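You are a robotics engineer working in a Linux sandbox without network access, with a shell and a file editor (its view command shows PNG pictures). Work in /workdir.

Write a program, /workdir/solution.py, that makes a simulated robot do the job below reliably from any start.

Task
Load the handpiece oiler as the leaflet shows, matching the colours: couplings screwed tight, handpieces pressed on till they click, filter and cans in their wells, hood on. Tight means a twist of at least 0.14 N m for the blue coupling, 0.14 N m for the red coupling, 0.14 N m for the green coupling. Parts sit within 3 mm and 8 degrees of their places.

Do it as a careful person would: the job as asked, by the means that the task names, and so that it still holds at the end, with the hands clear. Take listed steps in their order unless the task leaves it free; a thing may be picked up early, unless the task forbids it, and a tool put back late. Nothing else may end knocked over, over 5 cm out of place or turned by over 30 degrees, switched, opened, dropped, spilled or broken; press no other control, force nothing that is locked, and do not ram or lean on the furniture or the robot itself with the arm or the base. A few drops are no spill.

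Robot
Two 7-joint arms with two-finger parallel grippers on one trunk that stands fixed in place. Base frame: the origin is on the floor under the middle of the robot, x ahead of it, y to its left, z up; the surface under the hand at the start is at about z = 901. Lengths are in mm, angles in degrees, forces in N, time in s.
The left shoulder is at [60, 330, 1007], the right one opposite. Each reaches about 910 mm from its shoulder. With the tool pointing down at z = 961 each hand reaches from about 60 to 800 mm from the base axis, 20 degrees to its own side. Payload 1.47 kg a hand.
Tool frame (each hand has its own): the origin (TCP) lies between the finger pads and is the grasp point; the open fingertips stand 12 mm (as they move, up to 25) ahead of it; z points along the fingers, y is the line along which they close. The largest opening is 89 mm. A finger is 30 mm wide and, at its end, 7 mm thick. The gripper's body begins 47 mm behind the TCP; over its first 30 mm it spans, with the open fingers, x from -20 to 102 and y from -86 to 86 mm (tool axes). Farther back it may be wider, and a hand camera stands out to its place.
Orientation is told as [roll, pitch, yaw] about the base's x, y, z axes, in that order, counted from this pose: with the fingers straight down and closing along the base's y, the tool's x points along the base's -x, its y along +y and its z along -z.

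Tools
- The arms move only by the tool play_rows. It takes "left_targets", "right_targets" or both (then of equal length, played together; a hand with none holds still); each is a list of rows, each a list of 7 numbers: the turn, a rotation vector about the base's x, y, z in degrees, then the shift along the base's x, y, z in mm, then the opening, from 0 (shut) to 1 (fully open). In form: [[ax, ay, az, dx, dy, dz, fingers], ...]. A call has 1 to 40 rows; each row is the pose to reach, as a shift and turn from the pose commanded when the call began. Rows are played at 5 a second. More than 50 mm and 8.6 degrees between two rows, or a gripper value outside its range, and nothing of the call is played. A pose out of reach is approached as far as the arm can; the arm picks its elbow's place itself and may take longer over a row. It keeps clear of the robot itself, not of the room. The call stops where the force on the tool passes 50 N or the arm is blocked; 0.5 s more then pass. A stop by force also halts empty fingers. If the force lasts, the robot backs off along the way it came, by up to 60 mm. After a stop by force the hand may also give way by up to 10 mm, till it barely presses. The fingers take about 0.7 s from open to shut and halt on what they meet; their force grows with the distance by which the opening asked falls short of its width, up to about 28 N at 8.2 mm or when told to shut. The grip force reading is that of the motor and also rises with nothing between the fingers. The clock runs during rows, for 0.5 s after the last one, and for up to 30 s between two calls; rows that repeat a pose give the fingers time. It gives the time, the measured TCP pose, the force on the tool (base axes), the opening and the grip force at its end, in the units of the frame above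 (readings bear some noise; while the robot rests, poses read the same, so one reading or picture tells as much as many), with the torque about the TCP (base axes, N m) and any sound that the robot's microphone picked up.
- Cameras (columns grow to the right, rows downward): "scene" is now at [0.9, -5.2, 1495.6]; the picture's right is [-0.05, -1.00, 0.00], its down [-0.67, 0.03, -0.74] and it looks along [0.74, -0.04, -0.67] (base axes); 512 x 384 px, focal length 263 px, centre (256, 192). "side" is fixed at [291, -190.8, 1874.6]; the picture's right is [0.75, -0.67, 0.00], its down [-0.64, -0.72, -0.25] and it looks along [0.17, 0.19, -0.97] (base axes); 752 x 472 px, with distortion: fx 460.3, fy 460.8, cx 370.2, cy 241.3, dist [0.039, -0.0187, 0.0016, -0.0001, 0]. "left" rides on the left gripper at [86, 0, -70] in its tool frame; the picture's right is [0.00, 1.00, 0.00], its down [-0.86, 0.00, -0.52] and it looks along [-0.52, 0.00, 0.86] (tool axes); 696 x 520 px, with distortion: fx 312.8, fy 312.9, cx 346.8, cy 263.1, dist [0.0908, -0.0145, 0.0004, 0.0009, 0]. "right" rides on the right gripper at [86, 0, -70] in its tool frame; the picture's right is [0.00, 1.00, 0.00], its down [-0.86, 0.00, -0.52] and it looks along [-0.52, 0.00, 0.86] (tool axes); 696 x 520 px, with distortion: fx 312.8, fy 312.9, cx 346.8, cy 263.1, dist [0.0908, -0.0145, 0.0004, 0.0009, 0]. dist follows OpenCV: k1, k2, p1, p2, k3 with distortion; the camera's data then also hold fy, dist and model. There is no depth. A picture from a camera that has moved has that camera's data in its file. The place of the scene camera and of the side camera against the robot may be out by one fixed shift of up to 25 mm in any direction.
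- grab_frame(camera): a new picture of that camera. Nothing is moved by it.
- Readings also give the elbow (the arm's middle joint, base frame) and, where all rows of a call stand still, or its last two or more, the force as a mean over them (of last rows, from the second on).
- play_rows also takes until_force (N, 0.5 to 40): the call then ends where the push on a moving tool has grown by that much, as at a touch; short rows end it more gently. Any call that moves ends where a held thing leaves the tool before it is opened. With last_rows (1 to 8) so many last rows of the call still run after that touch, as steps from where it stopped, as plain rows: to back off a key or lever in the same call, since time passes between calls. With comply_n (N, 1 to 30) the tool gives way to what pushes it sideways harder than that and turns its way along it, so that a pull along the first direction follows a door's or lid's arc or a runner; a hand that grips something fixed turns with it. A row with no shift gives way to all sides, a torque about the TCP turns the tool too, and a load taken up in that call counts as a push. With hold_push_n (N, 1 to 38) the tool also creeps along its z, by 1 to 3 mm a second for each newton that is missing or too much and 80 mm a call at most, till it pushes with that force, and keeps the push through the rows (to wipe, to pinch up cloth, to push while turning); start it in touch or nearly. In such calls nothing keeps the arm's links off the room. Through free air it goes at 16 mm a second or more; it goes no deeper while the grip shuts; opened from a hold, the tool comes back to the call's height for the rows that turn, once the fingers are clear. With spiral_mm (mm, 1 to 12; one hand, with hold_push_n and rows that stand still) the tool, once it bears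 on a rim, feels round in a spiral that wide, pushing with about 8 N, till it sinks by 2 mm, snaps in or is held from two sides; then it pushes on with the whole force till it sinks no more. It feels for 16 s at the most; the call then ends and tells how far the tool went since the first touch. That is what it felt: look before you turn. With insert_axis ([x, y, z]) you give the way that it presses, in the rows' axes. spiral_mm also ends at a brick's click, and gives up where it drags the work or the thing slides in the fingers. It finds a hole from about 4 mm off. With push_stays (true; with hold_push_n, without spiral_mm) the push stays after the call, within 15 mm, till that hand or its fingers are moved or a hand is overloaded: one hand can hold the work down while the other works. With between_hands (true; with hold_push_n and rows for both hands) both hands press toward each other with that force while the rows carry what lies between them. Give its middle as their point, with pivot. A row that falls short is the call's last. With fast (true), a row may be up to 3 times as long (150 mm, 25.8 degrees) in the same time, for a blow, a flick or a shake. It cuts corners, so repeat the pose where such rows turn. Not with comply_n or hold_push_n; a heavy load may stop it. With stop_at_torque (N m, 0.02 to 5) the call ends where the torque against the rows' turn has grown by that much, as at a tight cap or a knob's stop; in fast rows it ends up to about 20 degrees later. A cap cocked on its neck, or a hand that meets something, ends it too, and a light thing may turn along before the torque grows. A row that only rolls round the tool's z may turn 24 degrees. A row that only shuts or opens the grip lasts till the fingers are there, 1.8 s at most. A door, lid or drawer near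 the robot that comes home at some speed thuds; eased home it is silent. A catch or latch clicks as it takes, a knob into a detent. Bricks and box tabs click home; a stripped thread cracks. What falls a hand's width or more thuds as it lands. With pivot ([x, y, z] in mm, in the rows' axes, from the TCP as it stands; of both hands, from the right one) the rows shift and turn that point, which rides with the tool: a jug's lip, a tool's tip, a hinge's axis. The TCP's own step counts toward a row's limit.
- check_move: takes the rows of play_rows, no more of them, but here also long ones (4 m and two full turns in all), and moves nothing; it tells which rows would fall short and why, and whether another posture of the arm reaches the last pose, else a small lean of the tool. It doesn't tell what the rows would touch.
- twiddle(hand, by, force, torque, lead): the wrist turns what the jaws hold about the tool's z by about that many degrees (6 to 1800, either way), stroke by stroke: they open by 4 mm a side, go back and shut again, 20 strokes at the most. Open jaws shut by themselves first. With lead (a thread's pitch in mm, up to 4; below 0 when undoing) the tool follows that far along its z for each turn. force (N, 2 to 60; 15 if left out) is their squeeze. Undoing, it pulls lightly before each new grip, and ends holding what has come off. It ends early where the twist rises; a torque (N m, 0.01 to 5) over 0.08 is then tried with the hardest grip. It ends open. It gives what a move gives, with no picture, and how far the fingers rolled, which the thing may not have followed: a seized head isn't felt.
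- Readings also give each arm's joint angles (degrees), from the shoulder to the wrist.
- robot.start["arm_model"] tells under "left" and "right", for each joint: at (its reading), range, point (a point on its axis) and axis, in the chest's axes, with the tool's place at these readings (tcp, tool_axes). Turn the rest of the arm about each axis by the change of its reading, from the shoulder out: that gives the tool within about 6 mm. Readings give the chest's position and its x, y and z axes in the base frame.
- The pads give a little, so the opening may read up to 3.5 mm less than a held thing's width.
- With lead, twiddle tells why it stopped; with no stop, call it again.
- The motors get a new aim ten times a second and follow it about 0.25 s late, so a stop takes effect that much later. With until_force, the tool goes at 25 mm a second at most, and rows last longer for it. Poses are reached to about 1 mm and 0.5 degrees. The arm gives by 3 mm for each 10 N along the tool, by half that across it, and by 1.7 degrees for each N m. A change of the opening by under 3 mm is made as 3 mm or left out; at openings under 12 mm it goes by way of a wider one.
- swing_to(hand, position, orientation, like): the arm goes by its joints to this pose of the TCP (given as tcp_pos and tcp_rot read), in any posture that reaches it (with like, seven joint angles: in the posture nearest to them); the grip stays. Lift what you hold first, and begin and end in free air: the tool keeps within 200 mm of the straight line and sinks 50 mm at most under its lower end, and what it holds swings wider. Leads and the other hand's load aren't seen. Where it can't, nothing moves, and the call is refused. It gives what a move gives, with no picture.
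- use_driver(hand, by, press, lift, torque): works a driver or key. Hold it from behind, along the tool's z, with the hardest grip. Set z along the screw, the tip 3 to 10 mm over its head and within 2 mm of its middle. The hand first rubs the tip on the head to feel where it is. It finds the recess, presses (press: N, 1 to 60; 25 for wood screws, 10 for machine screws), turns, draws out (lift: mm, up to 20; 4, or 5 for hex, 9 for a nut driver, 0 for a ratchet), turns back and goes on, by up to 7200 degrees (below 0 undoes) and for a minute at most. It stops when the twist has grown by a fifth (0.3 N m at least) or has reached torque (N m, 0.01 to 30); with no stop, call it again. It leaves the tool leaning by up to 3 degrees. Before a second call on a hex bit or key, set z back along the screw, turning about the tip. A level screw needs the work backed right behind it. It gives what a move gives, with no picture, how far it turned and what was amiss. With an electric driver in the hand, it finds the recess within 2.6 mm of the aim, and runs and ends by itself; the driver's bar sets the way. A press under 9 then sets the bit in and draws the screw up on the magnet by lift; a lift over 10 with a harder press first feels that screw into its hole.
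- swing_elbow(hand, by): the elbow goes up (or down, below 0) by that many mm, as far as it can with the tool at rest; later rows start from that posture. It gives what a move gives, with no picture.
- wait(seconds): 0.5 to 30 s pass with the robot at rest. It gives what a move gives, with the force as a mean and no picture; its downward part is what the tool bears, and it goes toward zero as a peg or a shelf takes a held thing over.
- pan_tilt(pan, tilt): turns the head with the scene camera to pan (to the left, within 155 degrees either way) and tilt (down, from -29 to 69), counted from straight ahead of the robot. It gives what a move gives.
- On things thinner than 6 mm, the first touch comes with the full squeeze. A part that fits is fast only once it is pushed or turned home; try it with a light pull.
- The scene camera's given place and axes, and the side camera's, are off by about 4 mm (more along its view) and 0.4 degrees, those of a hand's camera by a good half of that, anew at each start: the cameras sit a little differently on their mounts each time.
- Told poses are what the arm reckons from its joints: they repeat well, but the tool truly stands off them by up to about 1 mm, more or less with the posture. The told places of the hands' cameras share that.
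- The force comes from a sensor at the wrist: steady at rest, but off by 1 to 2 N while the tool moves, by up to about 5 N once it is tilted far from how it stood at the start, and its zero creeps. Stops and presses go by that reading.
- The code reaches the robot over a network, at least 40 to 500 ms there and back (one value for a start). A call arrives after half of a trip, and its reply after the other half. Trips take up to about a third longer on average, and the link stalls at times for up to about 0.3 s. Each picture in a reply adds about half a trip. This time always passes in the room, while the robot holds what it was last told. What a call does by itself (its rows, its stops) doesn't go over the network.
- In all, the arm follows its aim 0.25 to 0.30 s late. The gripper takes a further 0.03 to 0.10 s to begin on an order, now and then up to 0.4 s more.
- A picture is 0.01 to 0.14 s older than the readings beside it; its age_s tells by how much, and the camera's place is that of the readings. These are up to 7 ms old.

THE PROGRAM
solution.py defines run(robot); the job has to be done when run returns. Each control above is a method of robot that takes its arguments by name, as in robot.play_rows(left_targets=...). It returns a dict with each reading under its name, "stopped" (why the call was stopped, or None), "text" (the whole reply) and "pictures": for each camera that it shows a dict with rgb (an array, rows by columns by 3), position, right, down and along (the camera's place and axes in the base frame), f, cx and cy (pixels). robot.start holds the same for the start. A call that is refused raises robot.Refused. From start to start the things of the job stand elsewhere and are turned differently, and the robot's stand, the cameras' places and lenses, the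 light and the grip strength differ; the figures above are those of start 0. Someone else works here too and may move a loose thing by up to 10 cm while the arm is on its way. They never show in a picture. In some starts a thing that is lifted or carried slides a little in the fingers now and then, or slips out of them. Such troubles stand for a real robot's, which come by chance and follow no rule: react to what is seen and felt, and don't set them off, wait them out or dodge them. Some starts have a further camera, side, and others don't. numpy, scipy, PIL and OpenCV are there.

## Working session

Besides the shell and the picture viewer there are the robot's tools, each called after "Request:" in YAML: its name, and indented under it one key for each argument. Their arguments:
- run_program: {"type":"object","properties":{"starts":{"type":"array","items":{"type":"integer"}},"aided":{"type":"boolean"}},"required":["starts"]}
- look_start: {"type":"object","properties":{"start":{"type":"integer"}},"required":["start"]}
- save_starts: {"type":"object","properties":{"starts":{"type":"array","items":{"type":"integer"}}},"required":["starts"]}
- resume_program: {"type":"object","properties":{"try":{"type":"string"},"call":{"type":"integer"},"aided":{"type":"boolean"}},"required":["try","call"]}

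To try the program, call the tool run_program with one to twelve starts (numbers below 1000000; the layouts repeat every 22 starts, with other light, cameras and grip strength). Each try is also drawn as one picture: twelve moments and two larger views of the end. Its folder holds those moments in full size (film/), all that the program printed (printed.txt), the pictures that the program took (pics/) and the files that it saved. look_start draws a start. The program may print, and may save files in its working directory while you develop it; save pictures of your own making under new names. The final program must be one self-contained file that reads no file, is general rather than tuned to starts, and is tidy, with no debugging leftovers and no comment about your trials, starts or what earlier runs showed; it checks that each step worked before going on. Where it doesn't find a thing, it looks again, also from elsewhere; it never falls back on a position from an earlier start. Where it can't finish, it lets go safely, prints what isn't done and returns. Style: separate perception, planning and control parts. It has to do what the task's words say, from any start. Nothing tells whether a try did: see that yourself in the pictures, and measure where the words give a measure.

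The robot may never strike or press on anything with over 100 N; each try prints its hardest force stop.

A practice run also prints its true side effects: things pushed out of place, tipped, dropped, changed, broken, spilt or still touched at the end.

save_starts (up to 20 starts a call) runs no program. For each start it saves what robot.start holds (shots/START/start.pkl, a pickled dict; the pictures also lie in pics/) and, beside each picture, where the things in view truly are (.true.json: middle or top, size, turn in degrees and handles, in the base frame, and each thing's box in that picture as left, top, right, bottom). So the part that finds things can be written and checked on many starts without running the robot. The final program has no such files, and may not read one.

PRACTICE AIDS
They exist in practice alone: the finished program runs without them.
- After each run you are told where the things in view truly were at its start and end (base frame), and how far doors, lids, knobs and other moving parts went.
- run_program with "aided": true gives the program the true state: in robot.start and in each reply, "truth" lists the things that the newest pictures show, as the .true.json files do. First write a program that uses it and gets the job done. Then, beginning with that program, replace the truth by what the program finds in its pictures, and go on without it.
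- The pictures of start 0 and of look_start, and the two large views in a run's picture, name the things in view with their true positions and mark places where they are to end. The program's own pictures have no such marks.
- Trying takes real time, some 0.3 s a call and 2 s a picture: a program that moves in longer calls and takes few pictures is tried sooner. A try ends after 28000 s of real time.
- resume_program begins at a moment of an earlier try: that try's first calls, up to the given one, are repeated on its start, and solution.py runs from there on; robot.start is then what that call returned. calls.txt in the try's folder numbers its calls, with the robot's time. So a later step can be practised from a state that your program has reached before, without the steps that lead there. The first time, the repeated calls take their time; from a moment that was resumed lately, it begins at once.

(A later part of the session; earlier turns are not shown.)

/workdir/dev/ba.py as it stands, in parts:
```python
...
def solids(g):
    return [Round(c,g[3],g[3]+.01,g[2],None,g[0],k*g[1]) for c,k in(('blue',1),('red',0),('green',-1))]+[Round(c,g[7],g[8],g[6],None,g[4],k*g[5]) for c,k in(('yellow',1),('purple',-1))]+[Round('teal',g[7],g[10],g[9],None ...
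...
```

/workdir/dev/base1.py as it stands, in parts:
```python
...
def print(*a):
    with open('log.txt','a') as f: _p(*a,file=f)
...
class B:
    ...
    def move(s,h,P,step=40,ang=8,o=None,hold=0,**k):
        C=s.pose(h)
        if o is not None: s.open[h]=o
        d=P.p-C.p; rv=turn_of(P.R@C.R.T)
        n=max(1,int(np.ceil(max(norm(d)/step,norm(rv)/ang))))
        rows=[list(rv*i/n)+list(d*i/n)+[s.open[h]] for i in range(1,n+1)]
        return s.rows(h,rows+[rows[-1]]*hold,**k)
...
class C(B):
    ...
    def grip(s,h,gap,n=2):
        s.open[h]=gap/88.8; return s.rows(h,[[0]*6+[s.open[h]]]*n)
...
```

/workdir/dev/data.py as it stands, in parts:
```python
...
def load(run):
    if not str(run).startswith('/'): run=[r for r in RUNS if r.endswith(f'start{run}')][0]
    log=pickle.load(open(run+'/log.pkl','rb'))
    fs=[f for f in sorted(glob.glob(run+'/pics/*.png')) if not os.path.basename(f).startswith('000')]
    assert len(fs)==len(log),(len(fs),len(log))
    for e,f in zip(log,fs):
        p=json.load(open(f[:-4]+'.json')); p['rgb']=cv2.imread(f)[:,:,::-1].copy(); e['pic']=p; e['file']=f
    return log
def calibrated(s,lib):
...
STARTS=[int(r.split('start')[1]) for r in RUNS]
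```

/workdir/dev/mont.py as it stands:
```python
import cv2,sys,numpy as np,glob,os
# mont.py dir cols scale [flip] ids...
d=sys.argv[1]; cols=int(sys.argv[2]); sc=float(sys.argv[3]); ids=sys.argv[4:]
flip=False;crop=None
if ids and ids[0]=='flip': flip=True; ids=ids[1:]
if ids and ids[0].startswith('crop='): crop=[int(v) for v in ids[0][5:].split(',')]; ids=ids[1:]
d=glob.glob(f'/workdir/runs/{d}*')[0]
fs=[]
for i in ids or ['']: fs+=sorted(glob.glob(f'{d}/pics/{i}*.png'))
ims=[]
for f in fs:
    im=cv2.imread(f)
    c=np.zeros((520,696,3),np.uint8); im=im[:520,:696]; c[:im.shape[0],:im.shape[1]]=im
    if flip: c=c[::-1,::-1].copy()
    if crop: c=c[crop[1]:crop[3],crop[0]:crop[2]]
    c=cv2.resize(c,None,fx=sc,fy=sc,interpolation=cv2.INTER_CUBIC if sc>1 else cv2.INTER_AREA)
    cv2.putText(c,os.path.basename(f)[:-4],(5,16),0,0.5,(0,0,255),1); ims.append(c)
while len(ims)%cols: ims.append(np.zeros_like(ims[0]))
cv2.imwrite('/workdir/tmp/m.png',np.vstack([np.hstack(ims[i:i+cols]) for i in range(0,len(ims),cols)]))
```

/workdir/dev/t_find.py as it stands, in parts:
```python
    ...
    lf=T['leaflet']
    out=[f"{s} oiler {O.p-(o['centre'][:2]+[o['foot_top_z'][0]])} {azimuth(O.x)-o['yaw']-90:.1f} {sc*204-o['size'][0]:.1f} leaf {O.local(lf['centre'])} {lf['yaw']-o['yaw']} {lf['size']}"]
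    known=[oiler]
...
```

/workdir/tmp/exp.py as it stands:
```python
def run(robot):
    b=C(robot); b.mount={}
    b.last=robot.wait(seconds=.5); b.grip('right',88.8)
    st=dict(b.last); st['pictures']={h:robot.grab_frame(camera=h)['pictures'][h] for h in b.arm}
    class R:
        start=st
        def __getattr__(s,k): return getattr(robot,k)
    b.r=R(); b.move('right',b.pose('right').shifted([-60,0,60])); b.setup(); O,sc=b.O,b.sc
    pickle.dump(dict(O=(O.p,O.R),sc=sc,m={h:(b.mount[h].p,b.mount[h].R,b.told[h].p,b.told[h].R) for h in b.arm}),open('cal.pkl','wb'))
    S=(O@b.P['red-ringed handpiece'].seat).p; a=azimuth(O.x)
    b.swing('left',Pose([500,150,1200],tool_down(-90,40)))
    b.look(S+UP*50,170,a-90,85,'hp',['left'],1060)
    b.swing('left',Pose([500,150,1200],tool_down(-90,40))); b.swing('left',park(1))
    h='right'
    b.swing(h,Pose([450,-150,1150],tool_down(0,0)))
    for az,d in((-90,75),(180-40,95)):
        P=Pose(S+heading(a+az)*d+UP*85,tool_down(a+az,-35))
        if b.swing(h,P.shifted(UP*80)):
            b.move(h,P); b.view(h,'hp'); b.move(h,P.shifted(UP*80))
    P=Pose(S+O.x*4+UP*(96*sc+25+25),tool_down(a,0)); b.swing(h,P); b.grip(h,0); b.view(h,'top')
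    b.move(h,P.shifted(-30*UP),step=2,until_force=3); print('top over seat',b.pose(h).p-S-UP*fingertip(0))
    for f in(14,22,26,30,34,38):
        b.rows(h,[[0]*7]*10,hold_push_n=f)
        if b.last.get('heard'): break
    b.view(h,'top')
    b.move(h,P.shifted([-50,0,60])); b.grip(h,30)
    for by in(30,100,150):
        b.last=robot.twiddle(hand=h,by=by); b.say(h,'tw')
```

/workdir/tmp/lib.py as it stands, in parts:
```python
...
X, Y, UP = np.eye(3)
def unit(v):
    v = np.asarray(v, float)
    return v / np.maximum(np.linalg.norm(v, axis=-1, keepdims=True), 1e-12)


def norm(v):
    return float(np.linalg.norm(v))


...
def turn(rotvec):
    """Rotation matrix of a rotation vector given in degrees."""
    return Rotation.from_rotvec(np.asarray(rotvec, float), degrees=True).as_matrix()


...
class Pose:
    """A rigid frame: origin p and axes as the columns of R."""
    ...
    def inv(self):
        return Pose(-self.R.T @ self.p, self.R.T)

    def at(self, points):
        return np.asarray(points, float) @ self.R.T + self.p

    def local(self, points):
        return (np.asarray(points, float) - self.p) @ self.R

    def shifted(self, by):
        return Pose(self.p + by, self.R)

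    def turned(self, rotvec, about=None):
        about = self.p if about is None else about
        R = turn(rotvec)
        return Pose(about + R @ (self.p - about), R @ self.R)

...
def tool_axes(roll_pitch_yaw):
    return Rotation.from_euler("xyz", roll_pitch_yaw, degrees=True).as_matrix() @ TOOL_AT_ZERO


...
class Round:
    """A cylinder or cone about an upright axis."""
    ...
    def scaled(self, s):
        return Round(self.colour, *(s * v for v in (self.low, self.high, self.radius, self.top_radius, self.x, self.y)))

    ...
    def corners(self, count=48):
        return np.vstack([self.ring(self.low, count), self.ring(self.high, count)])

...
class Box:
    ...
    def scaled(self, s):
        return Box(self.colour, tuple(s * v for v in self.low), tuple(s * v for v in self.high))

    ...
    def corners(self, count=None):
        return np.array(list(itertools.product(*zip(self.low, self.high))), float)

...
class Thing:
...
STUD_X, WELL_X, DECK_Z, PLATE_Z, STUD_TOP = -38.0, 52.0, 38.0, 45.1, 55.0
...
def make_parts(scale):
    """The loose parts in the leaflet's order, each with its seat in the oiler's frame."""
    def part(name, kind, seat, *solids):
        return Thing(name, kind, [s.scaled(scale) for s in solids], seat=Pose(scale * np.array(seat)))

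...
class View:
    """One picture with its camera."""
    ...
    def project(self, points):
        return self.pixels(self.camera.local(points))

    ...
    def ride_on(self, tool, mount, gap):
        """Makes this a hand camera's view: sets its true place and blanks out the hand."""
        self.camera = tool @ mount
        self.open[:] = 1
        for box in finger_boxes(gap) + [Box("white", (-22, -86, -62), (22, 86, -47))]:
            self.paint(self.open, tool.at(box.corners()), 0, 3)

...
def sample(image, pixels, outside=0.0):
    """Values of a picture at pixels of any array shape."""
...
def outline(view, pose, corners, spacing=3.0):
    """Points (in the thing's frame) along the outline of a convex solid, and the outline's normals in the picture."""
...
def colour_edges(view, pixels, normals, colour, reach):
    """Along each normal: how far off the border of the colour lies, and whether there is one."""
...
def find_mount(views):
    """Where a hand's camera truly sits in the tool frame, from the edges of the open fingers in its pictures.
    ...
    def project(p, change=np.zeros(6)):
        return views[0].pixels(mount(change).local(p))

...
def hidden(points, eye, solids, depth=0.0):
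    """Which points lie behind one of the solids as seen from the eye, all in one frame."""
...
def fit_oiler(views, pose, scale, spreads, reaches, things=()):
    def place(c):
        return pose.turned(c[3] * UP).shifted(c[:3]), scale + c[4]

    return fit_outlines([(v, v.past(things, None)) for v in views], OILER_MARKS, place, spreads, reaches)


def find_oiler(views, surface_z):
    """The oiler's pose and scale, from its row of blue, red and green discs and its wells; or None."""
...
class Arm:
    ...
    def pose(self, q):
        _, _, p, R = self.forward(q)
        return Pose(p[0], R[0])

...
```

```bash
cd /workdir && cut -c1-200 runs/009_start0/log.txt | head -20; cat > tmp/g.py <<'E'
import sys; sys.path[:0]=['dev','tmp']
from data import *
import lib
from lib import *
L=load('/workdir/runs/009_start0'); V=[]
for h,e in zip(('left','right'),L):
    told=Pose(e['last'][h+'_tcp_pos'],tool_axes(e['last'][h+'_tcp_rot'])).inv()@View(e['pic']).told
    W=[View(e['pic']) for e in L if e['cam']==h and e['tag']=='survey']
    m,er=find_mount(W); print(m.p,er,told.p)
    for v in W: v.ride_on(v.told@told.inv(),m,88.8)
    V+=W
print(find_oiler(V,901))
o,s,f=fit_oiler(V,Pose([603,-65,909],turn(-5*UP)),1.0,(10, 10, 10, 5, 0.1), (12, 8, 4, 3)); print(o.p,s,f)
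E
python tmp/g.py
```

```text
240.6 r rows at [568.6, -63.2, 1104.5] [-0.1, -0.2, 175.5] F [0.2, -0.4, 0.0] [0.06, 0.03, 0.0] gap 88.8 0.1  
242.8 r rows at [508.4, -63.2, 1163.8] [0.0, -0.3, 175.5] F [0.6, 0.0, -0.6] [0.01, 0.09, 0.0] gap 88.8 0.0  
244.7 left swing err [-0.3  0.1 -0.1] 0.22 [ 1.3  0.1 -0.8 -0.1 -0.6  0.1  0.7] 
246.9 right swing err [-0.8  0.1  0.2] 0.29 [ 1.6  0.1 -0.9 -0.1 -0.6  0.2  0.8] 
248.8 left swing err [-0.5  0.3 -0.2] 0.34 [-0.4  0.2  0.3 -0.2  0.1  0.3  0. ] 
251.4 left swing err [ 0.2 -0.4 -0.5] 0.18 [-2.8 -0.   2.   0.2  1.2 -0.9 -0.8] 
254.1 left swing err [-0.4  0.4 -0.1] 0.32 [ 1.6 -0.1 -1.4  0.1 -0.7  0.2  0.5] 
257.1 left swing err [ 0.  -0.6  0.2] 0.26 [ 0.1  0.2  0.  -0.3 -0.2  0.3  0.1] 
260.2 left swing err [ 0.1 -0.7 -0.3] 0.29 [ 1.4 -0.2 -0.6  0.2 -0.7 -0.3  0.7] 
262.5 right swing err [0.3 0.7 0. ] 0.31 [-0.2  0.3  0.3 -0.2  0.2  0.1  0.3] 
265.1 right swing err [-0.2  0.3  0.6] 0.28 [-2.9 -0.   2.  -0.   1.8 -0.9 -1.2] 
267.7 right swing err [-0.6  0.3  0.2] 0.28 [ 0.7 -0.  -0.5  0.1 -0.6  0.1  0.4] 
270.7 right swing err [0.3 1.  0.2] 0.22 [ 0.1  0.2  0.  -0.3 -0.2  0.3  0.3] 
273.0 right swing err [-0.2  0.   0.2] 0.16 [ 1.4 -0.  -0.8  0.1 -0.5 -0.1  0.7] Traceback (most recent call last):
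  File "/workdir/tmp/g.py", line 5, in <module>
    L=load('/workdir/runs/009_start0'); V=[]
  File "/workdir/dev/data.py", line 7, in load
    assert len(fs)==len(log),(len(fs),len(log))
           ^^^^^^^^^^^^^^^^^
AssertionError: (10, 8)
```

```bash
cd /workdir && ls runs/009_start0/pics | tr '\n' ' '; sed -i 's/    assert len(fs)==len(log),(len(fs),len(log))/    fs=fs[-len(log):]/' dev/data.py; cat > tmp/g.py <<'E'
import sys; sys.path[:0]=['dev','tmp']
from data import *
import lib
from lib import *
L=load('/workdir/runs/009_start0'); V=[];st=pickle.load(open("shots/0/start.pkl",'rb'))
for h,e in zip(('left','right'),L):
    told=Pose(st[h+'_tcp_pos'],tool_axes(st[h+'_tcp_rot'])).inv()@View(st['pictures'][h]).told
    W=[View(e['pic']) for e in L if e['cam']==h and e['tag']=='survey']
    m,er=find_mount(W); print(m.p,er,told.p)
    for v in W: v.ride_on(v.told@told.inv(),m,88.8)
    V+=W
print(find_oiler(V,901))
o,s,f=fit_oiler(V,Pose([603,-65,909],turn(-5*UP)),1.0,(10, 10, 10, 5, 0.1), (12, 8, 4, 3)); print(o.p,s,f)
E
python tmp/g.py;  python dev/mont.py 009_start0 4 .5 01 02 03
```

```text
119_left.json 119_left.png 120_right.json 120_right.png 126_left.json 126_left.png 128_left.json 128_left.png 130_left.json 130_left.png 132_left.json 132_left.png 136_right.json 136_right.png 138_right.json 138_right.png 140_right.json 140_right.png 142_right.json 142_right.png [ 85.35324996  -2.15173655 -72.40035167] 0.15303970697983438 [ 86.7   0.  -70.2]
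[ 83.18759641   0.43437565 -68.77591004] 0.12361877259325404 [ 84.5   0.5 -70.2]
(<lib.Pose object at 0x7f43fbb23cb0>, np.float64(0.9298999949627115))
[603.97879439 -64.58193085 908.72274453] 0.9298882746043505 0.7472240365774004Traceback (most recent call last):
  File "/workdir/dev/mont.py", line 19, in <module>
    cv2.imwrite('/workdir/tmp/m.png',np.vstack([np.hstack(ims[i:i+cols]) for i in range(0,len(ims),cols)]))
                                     ~~~~~~~~~^^^^^^^^^^^^^^^^^^^^^^^^^^^^^^^^^^^^^^^^^^^^^^^^^^^^^^^^^^^^
    return _nx.concatenate(arrs, 0, dtype=dtype, casting=casting)
           ~~~~~~~~~~~~~~~^^^^^^^^^^^^^^^^^^^^^^^^^^^^^^^^^^^^^^^
ValueError: need at least one array to concatenate
```

View /workdir/tmp/m.png

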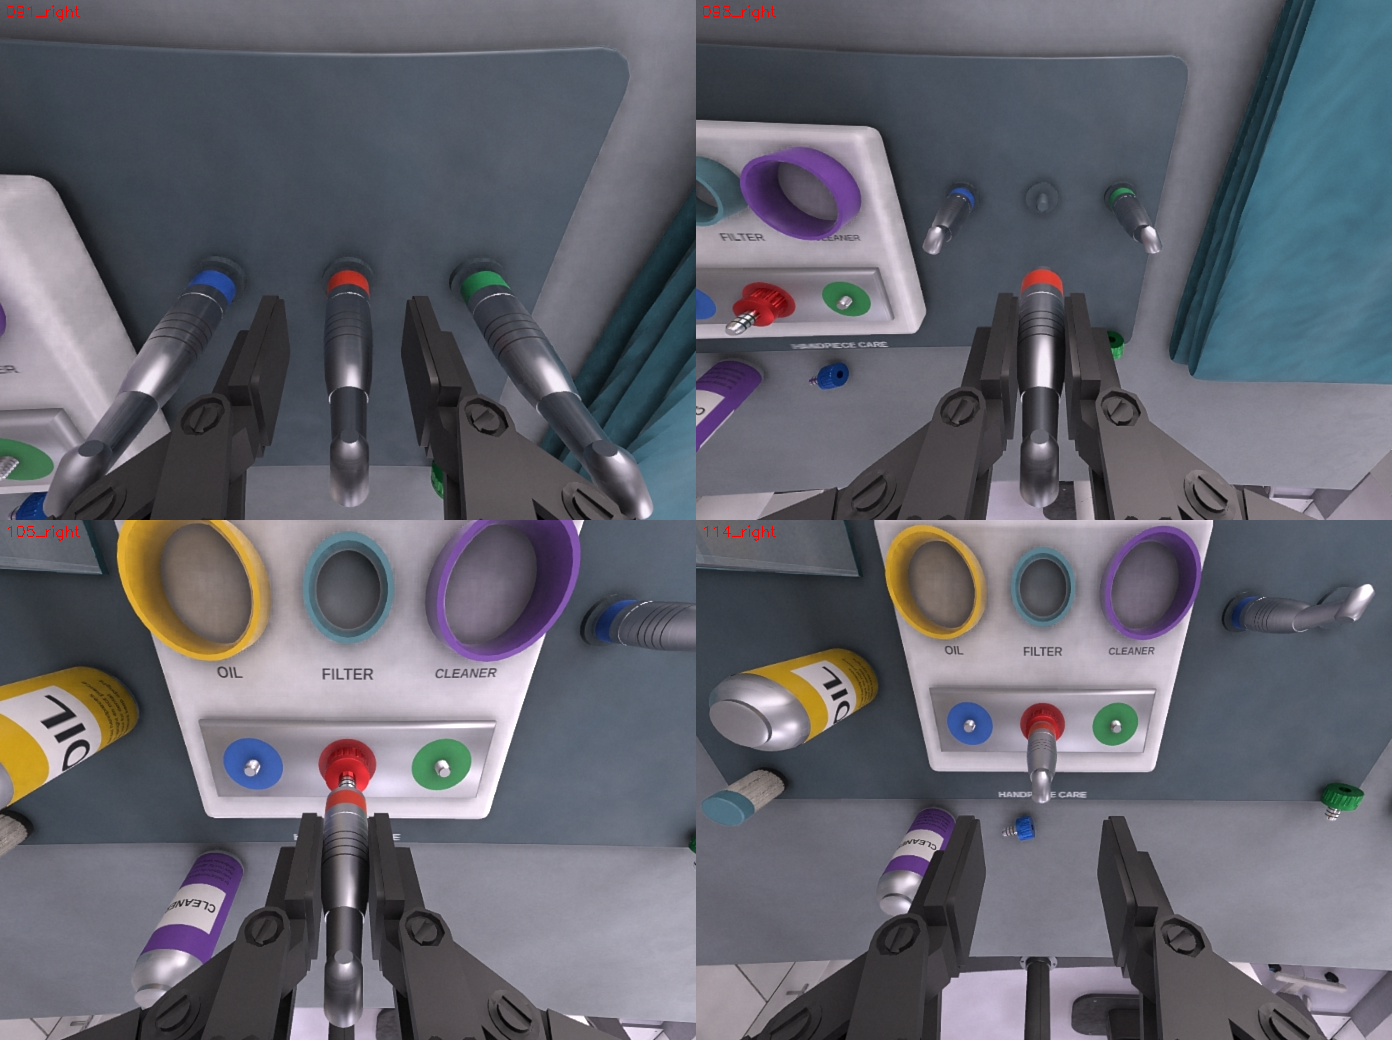

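```bash
cd /workdir && python - <<'E'
s=open('tmp/exp.py').read()
s=s.replace("b.last=robot.wait(seconds=.5); b.grip('right',88.8)","b.grip('right',88.8); b.move('right',b.pose('right').shifted([-60,0,60])); b.last=robot.wait(seconds=.5)").replace("b.r=R(); b.move('right',b.pose('right').shifted([-60,0,60]));","b.r=R();")
open('tmp/exp.py','w').write(s)
E
cat tmp/lib.py dev/base1.py tmp/exp.py > solution.py
```

```text
(no output)
```

Request:
resume_program:
  try: "007_start0"
  call: 93
  aided: true

```text
start 0: the program ran to its end; ended at 330 s after 52 calls; force stops 0; side effects: none; picture: runs/010_start0/film.png
truly, at the start (base frame, mm): oil can middle [602.0, 87.0, 963.0], turned -95.0 degrees; cleaner can middle [447.0, 62.0, 955.0], turned 175.0 degrees; mist filter middle [515.0, 195.0, 935.0], turned -177.0 degrees; splash hood middle [700.0, 134.0, 978.0], turned -95.0 degrees; blue coupling middle [438.0, -26.0, 913.0], turned -79.0 degrees; blue-ringed handpiece middle [626.0, -210.0, 958.0], turned -120.0 degrees; red coupling middle [438.0, -249.0, 918.0], turned 139.0 degrees; red-ringed handpiece middle [622.0, -269.0, 958.0], turned -95.0 degrees; green coupling middle [456.0, -328.0, 921.0], turned 170.0 degrees; green-ringed handpiece middle [617.0, -329.0, 958.0], turned -70.0 degrees; handpiece oiler middle [603.0, -65.0, 938.0], turned -95.0 degrees; handpiece board middle [598.0, -65.0, 916.0], turned -95.0 degrees
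truly, at the end (base frame, mm): oil can middle [602.0, 87.0, 963.0], turned -95.0 degrees; cleaner can middle [447.0, 62.0, 955.0], turned 175.0 degrees; mist filter middle [515.0, 195.0, 935.0], turned -177.0 degrees; splash hood middle [700.0, 134.0, 978.0], turned -95.0 degrees; blue coupling middle [438.0, -26.0, 913.0], turned -79.0 degrees; blue-ringed handpiece middle [626.0, -210.0, 958.0], turned -119.0 degrees; red coupling middle [568.0, -63.0, 967.0], turned -90.0 degrees; red-ringed handpiece middle [571.0, -63.0, 1011.0], turned -94.0 degrees; green coupling middle [456.0, -326.0, 921.0], turned 89.0 degrees; green-ringed handpiece middle [617.0, -329.0, 958.0], turned -70.0 degrees; handpiece oiler middle [603.0, -65.0, 938.0], turned -95.0 degrees; handpiece board middle [598.0, -65.0, 916.0], turned -95.0 degrees; leaflet middle [865.0, -25.0, 1031.0], turned -95.0 degrees; rumpled scrub top middle [628.0, 416.0, 945.0], its own corners (two of the hem, then the upper outer ends) [[629.0, 322.0, 905.0], [610.0, 428.0, 903.0], [750.0, 325.0, 913.0], [563.0, 352.0, 902.0]], the middle of its top edge [669.0, 523.0, 906.0], 12% lying open
```

```bash
cd /workdir && cut -c1-200 runs/010_start0/log.txt | tail -n +27; ls runs/010_start0/pics/*.png | xargs -n1 basename | tr '\n' ' '
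```

```text
279.8 left swing err [ 0.   0.4 -0.4] 0.15 [-1.2 -0.   1.5  0.1 -0.4 -0.5 -0.1] 
282.0 left swing err [-0.5  0.1  0.4] 0.22 [ 0.5 -0.1 -0.4  0.  -0.3 -0.1  0.2] 
284.8 left swing err [-0.5  0.5  0.3] 0.18 [ 0.7 -0.1 -0.4  0.  -0.4 -0.1  0.4] 
287.8 right swing err [ 0.4 -0.7  0. ] 0.14 [-1.8 -0.   1.5  0.1  0.1 -0.1 -0.3] 
290.2 right swing err [ 0.3 -0.7  0.1] 0.14 [ 6.   0.1 -6.4 -0.1  0.4  0.2 -0.4] 
291.6 r rows at [562.1, -137.4, 1050.2] [-0.2, -35.1, 85.5] F [0.7, -0.3, 0.1] [0.03, 0.08, 0.08] gap 88.8 0.0  
294.3 r rows at [561.9, -136.8, 1130.6] [0.3, -34.7, 85.3] F [0.2, -0.1, -0.4] [0.05, 0.02, 0.02] gap 88.8 0.0  
298.8 right swing err [-0.1  0.  -0.6] 0.14 [-2.6  0.2  3.2 -0.4 -0.8  0.6  0.5] 
300.0 r rows at [500.8, 4.4, 1051.1] [-0.1, -35.0, -44.9] F [0.2, -0.5, 0.1] [0.07, 0.03, 0.0] gap 88.8 0.1  
301.6 r rows at [500.6, 4.3, 1129.8] [0.3, -35.2, -44.5] F [0.0, -0.5, -0.3] [0.06, -0.03, 0.03] gap 88.8 0.1  
304.9 right swing err [ 0.4 -0.2 -0.2] 0.25 [-0.3  0.   0.4  0.  -0.1 -0.2 -0.2] 
306.7 r rows at [571.8, -62.3, 1104.6] [-0.1, 0.1, 175.4] F [0.6, -0.2, 0.0] [0.03, 0.09, 0.0] gap 0.0 22.7  
311.0 r rows at [572.6, -62.7, 1080.4] [-0.1, 0.1, 175.4] F [0.4, -0.2, 0.6] [0.03, 0.06, 0.0] gap 0.0 22.7 stopped in row 16 (right hand): the force on the tool changed by as much as was asked; the c
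top over seat [ 4.4 -0.2 90.9]
313.8 r rows at [573.5, -62.7, 1079.7] [-0.5, 0.9, 175.4] F [0.8, -0.1, 13.0] [0.0, 0.05, 0.0] gap 0.0 22.5  
316.6 r rows at [574.3, -62.5, 1079.3] [-0.7, 1.4, 175.3] F [1.8, -0.4, 22.0] [0.06, 0.03, 0.01] gap 0.0 22.5  
319.4 r rows at [573.5, -62.9, 1078.7] [-0.7, 1.4, 175.3] F [-0.4, -1.5, 26.0] [0.05, 0.1, 0.0] gap 0.0 22.2  {'heard': 'snap'}
321.1 r rows at [521.6, -62.4, 1142.3] [0.8, -1.4, 175.3] F [0.7, 0.1, -0.8] [-0.01, 0.1, 0.01] gap 0.0 22.6  
322.7 r rows at [520.9, -63.3, 1143.4] [0.8, -1.4, 175.2] F [0.2, 0.0, -0.3] [0.01, 0.03, 0.0] gap 30.0 0.0  
325.3 r tw at [520.9, -63.3, 1143.4] [0.8, -1.4, 175.2] F [0.5, -0.2, -0.1] [0.03, 0.07, 0.0] gap 0.0 22.7 the jaws are shut, and hold nothing {'fingers rolled': 0.0, 'strokes': 0}
327.6 r tw at [520.9, -63.3, 1143.4] [0.8, -1.4, 175.2] F [0.2, -0.2, -0.2] [0.04, 0.03, 0.0] gap 0.0 22.4 the jaws are shut, and hold nothing {'fingers rolled': 0.0, 'strokes': 0}
329.9 r tw at [520.9, -63.3, 1143.4] [0.8, -1.4, 175.2] F [0.2, -0.1, -0.3] [0.02, 0.04, 0.0] gap 0.0 23.0 the jaws are shut, and hold nothing {'fingers rolled': 0.0, 'strokes': 0}
121_left.png 122_right.png 127_left.png 129_left.png 131_left.png 133_left.png 136_right.png 139_right.png 141_right.png 143_right.png 148_left.png 154_right.png 159_right.png 163_right.png 169_right.png 
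```

```bash
cd /workdir && cat > dev/rect.py <<'E'
import cv2,numpy as np
def rect(v,rgb,T,u,w,xr,zr,k=7,step=10):
    a=np.arange(*xr,1/k); z=np.arange(zr[1],zr[0],-1/k); A,Z=np.meshgrid(a,z)
    px=v.project(T+A[...,None]*u+Z[...,None]*w).astype(np.float32)
    im=cv2.remap(rgb[:,:,::-1].copy(),px,None,cv2.INTER_CUBIC); ov=im.copy()
    for x in range(xr[0],xr[1],step): cv2.line(ov,((x-xr[0])*k,0),((x-xr[0])*k,2000),(0,0,255),1); cv2.putText(im,str(x),((x-xr[0])*k+2,im.shape[0]-5),0,0.4,(0,255,255),1)
    for x in range(zr[0],zr[1],step): cv2.line(ov,(0,(zr[1]-x)*k),(2000,(zr[1]-x)*k),(0,0,255),1); cv2.putText(im,str(x),(0,(zr[1]-x)*k-2),0,0.4,(0,255,255),1)
    return cv2.addWeighted(im,.75,ov,.25,0)
E
cat > tmp/g.py <<'E'
import sys; sys.path[:0]=['dev','tmp']
from data import *
from rect import rect
from lib import *
L=load('/workdir/runs/010_start0'); c=pickle.load(open('runs/010_start0/cal.pkl','rb')); O=Pose(*c['O']); sc=c['sc']
out=[]
for e in L:
    if e['tag']!='hp': continue
    m=c['m'][e['cam']]; v=View(e['pic']); v.ride_on(v.told@Pose(*m[2:]).inv(),Pose(*m[:2]),88.8)
    o,_,f=fit_oiler([v],O,sc,(2,2,2,.5,1e-5),(6,3,3)); print(o.p-O.p,f)
    S=o.at(sc*np.array([STUD_X,0,PLATE_Z+16])); d=v.camera.p-S; print(O.R.T@d/sc)
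    u=unit(np.cross(UP,d))
    out.append(rect(v,e['pic']['rgb'],S,u*sc,UP*sc,(-30,30),(-30,110)))
cv2.imwrite('tmp/m.png',np.hstack(out))
E
python tmp/g.py
```

```text
[ 0.29510946  0.20023833 -0.06619953] 0.7368421052631579
[  0.89118451 207.00950107 202.34436901]
[-0.08577795  0.9315107   1.05128283] 0.7685459940652819
[-9.32049463e-02 -1.97583036e+02  9.92914929e+01]
[ 1.63519388 -1.32548407  0.20782762] 0.4772727272727273
[-168.14764543  142.06638902  101.15820319]
```

View /workdir/tmp/m.png

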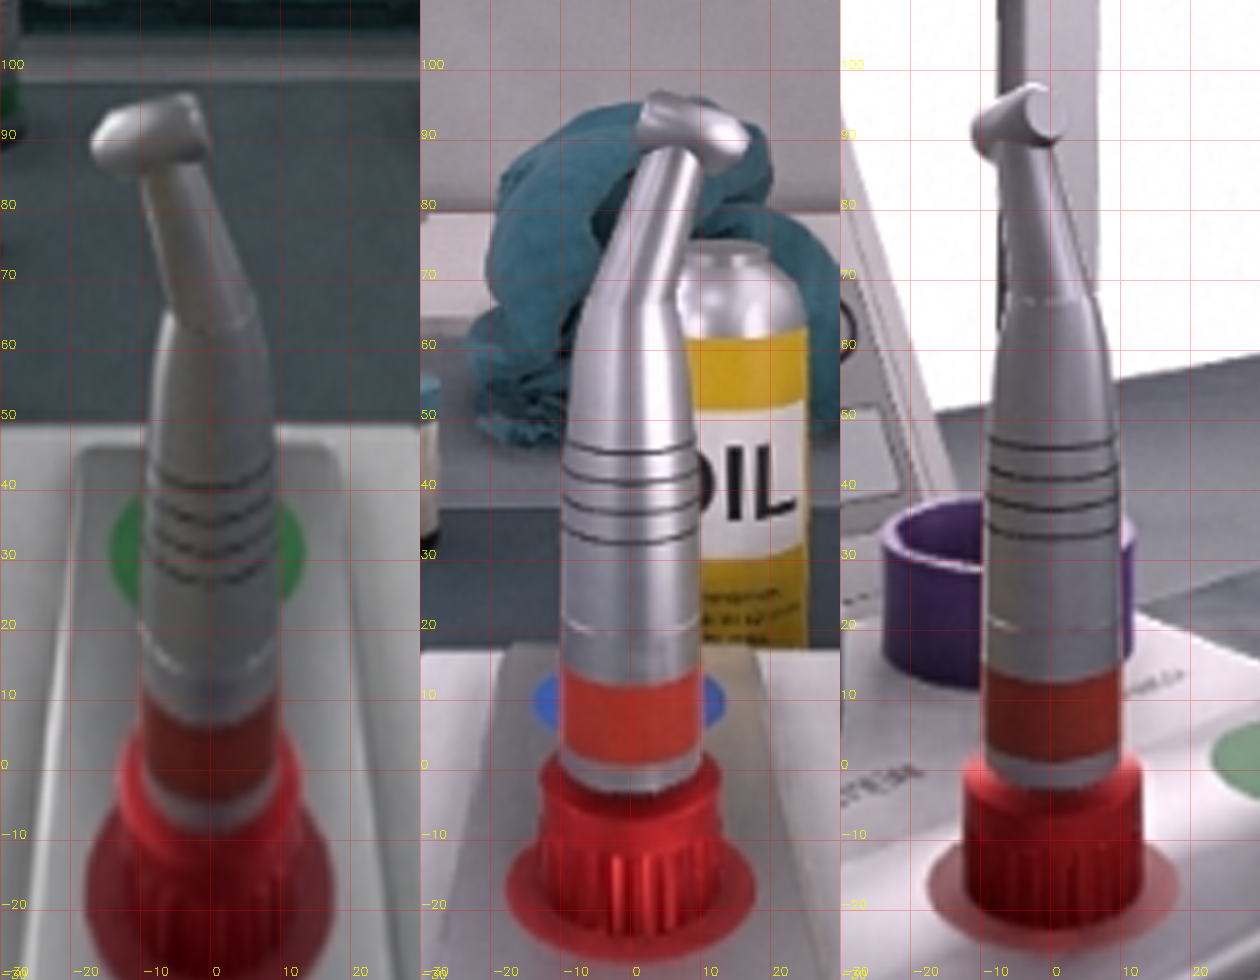

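```bash
cd /workdir && cat > tmp/g.py <<'E'
import sys; sys.path[:0]=['dev','tmp']
from data import *
import lib
from lib import *
np.set_printoptions(precision=2,suppress=True,linewidth=170)
def shapefit(views,pose,make,p0,opq,sc,yaw=False):
    p=np.r_[0,0,0,p0].astype(float)
    P=lambda p: pose.turned(UP*p[2]*yaw).shifted([p[0],p[1],0])
    for reach in(6,4,3,3):
        M=[]; s=make(p[3:]).scaled(sc); C=s.corners(); 
        for v in views:
            pts,n=outline(v,P(p),C); px=v.project(P(p).at(pts)); off,ok=colour_edges(v,px,n,s.colour,reach)
            ok&=sample(v.open,px)>.9; ok&=~hidden(pts,P(p).local(v.camera.p),opq,.6)
            lo,hi=C.min(0),C.max(0); M.append((v,((pts-lo)/(hi-lo))[ok],n[ok],(px+off[:,None]*n)[ok]))
        def f(p):
            C=make(p[3:]).scaled(sc).corners(); lo,hi=C.min(0),C.max(0)
            return np.concatenate([((v.project(P(p).at(lo+u*(hi-lo)))-e)*n).sum(1) for v,u,n,e in M]+[p[2:3]*.01])
        r=least_squares(f,p,loss='cauchy',f_scale=.5); p=r.x
    return np.r_[p[3:],np.median(abs(r.fun))]
R={}
for s in STARTS:
    L=calibrated(s,lib); V=[e['view'] for e in L if e['tag']=='survey']
    O,sc=find_oiler(V,901); parts={p.name:p for p in make_parts(sc)}
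    for name in('oil can','cleaner can','mist filter','splash hood'):
        E=[e for e in L if e['tag']==name]
        if not E: continue
        t=E[0]['truth'][name]
        if t['tilt']>2: continue
        W=[e['view'] for e in L if e['cam']!='scene' and name in e['truth'] and norm(np.subtract(e['truth'][name]['centre'],t['centre']))<2.5 and norm(e['view'].camera.p-t['centre'])<400]
        z=O.p[2]-(7.7 if t['foot_top_z'][0]<O.p[2]-4 else 0); part=parts[name]
        pose=Pose(t['centre'][:2]+[z],turn(UP*(t['yaw']+90)))
        if part.kind=='hood': r=shapefit(W,pose,lambda p:Box('teal',(-p[0],-p[1],p[2]),(p[0],p[1],p[3])),[7,22,138,149],[],sc,True)
        else:
            k=part.key; r=shapefit(W,pose,lambda p:Round(k.colour,*p),[k.low,k.high,k.radius],[],sc)
            if part.kind=='filter':
                k=part.solids[1]; r=np.r_[r,shapefit(W,pose,lambda p:Round(k.colour,*p),[k.low,k.high,k.radius],part.solids[:1],sc)]
        R.setdefault(name,[]).append(np.r_[r,np.array(t['size'])/sc])
for k,v in R.items(): print(k,len(v),np.median(v,0),'\n   ',np.std(v,0))
E
python tmp/g.py; python dev/mont.py 005_start0 2 1 055 058 012 041
```

```text
oil can 13 [  5.73  85.73  22.91   0.44  44.77  44.77 116.18] 
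    [ 0.7  20.09  0.11  0.1   0.28  0.28  0.21]
cleaner can 8 [  5.62  68.08  22.69   0.48  44.76  44.76 116.27] 
    [ 0.34 33.62  0.13  0.17  0.28  0.28  0.15]
mist filter 8 [43.47 55.   14.81  0.41 10.27 27.21 14.14  0.38 29.99 29.99 56.09] 
    [ 0.81  0.82  0.08  0.08  3.18 80.66  0.23  0.1   0.15  0.15  0.24]
splash hood 13 [  7.14  23.28 130.01 147.67   0.49 179.95  59.88 149.13] 
    [0.51 0.21 2.42 1.35 0.1  0.34 0.32 0.34]
```

View /workdir/tmp/m.png

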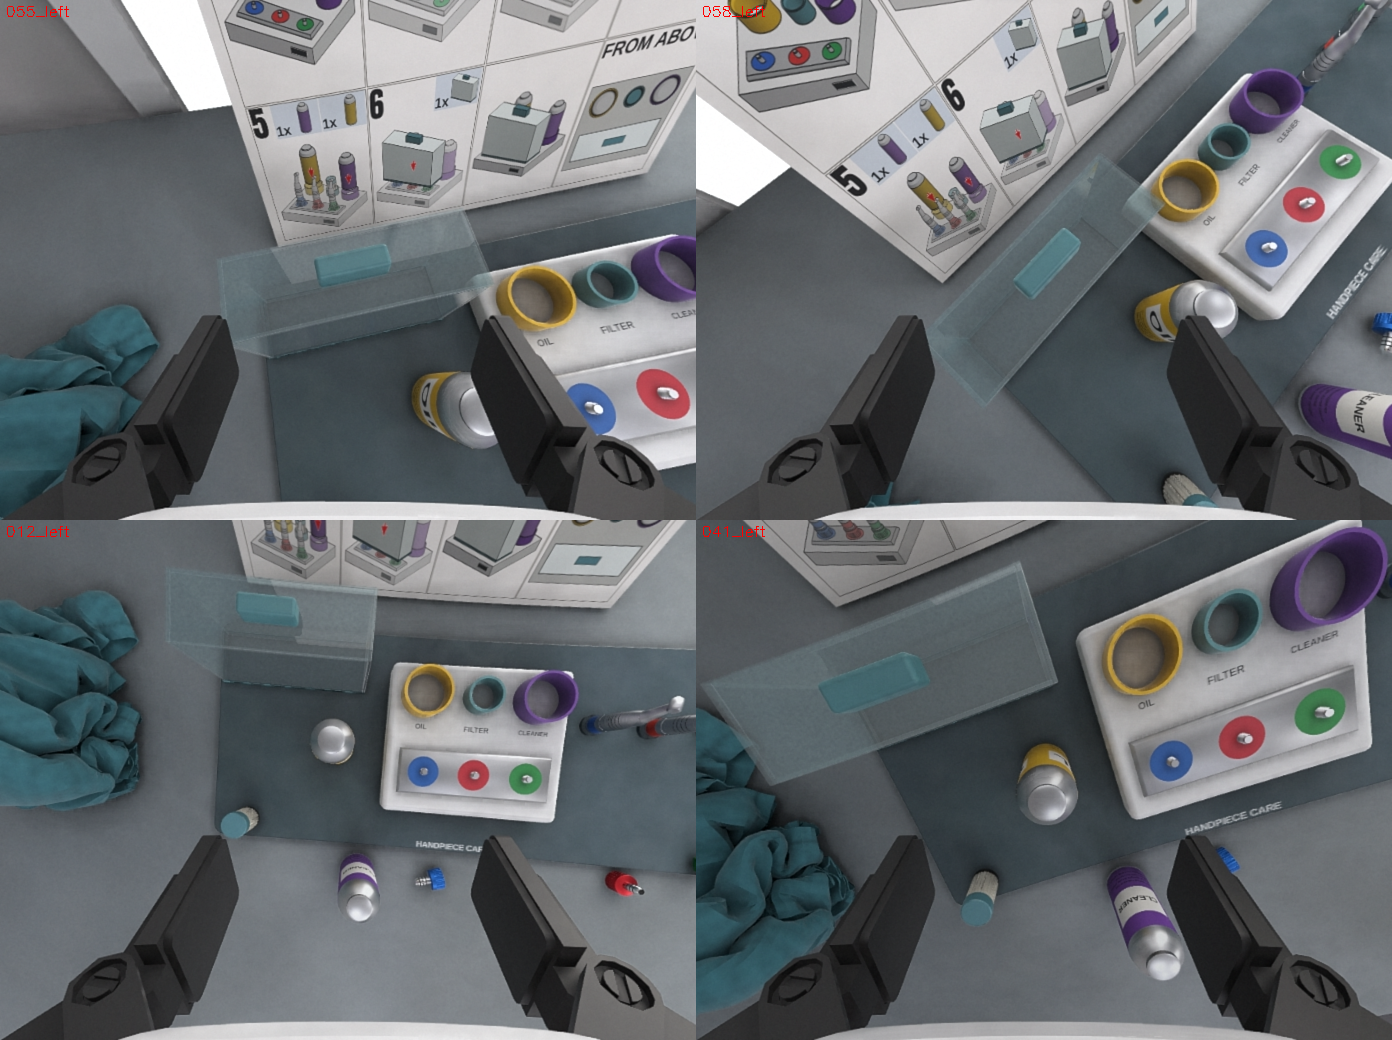

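```bash
cd /workdir && cat > tmp/g.py <<'E'
import sys; sys.path[:0]=['dev','tmp']
from data import *
from rect import rect
from lib import *
L=load('/workdir/runs/010_start0'); c=pickle.load(open('runs/010_start0/cal.pkl','rb')); O=Pose(*c['O']); sc=c['sc']
out=[]
e=[e for e in L if e['tag']=='hp'][1]
m=c['m'][e['cam']]; v=View(e['pic']); v.ride_on(v.told@Pose(*m[2:]).inv(),Pose(*m[:2]),88.8)
o,_,f=fit_oiler([v],O,sc,(2,2,2,.5,1e-5),(6,3,3))
for S in ([602.5,87.3,909],[447,62,901.3],[515,195.4,909]):
    S=np.array(S)+o.p-O.p; d=v.camera.p-S; print(d/sc); u=unit(np.cross(UP,d))
    out.append(rect(v,e['pic']['rgb'],S,u*sc,UP*sc,(-30,30),(-20,130),6))
cv2.imwrite('tmp/m.png',np.hstack(out))
E
python tmp/g.py
```

```text
[ -53.17075539 -358.10883897  159.84997818]
[ 114.06695569 -330.89910206  168.13120245]
[  40.93406596 -474.36862397  159.84997818]
```

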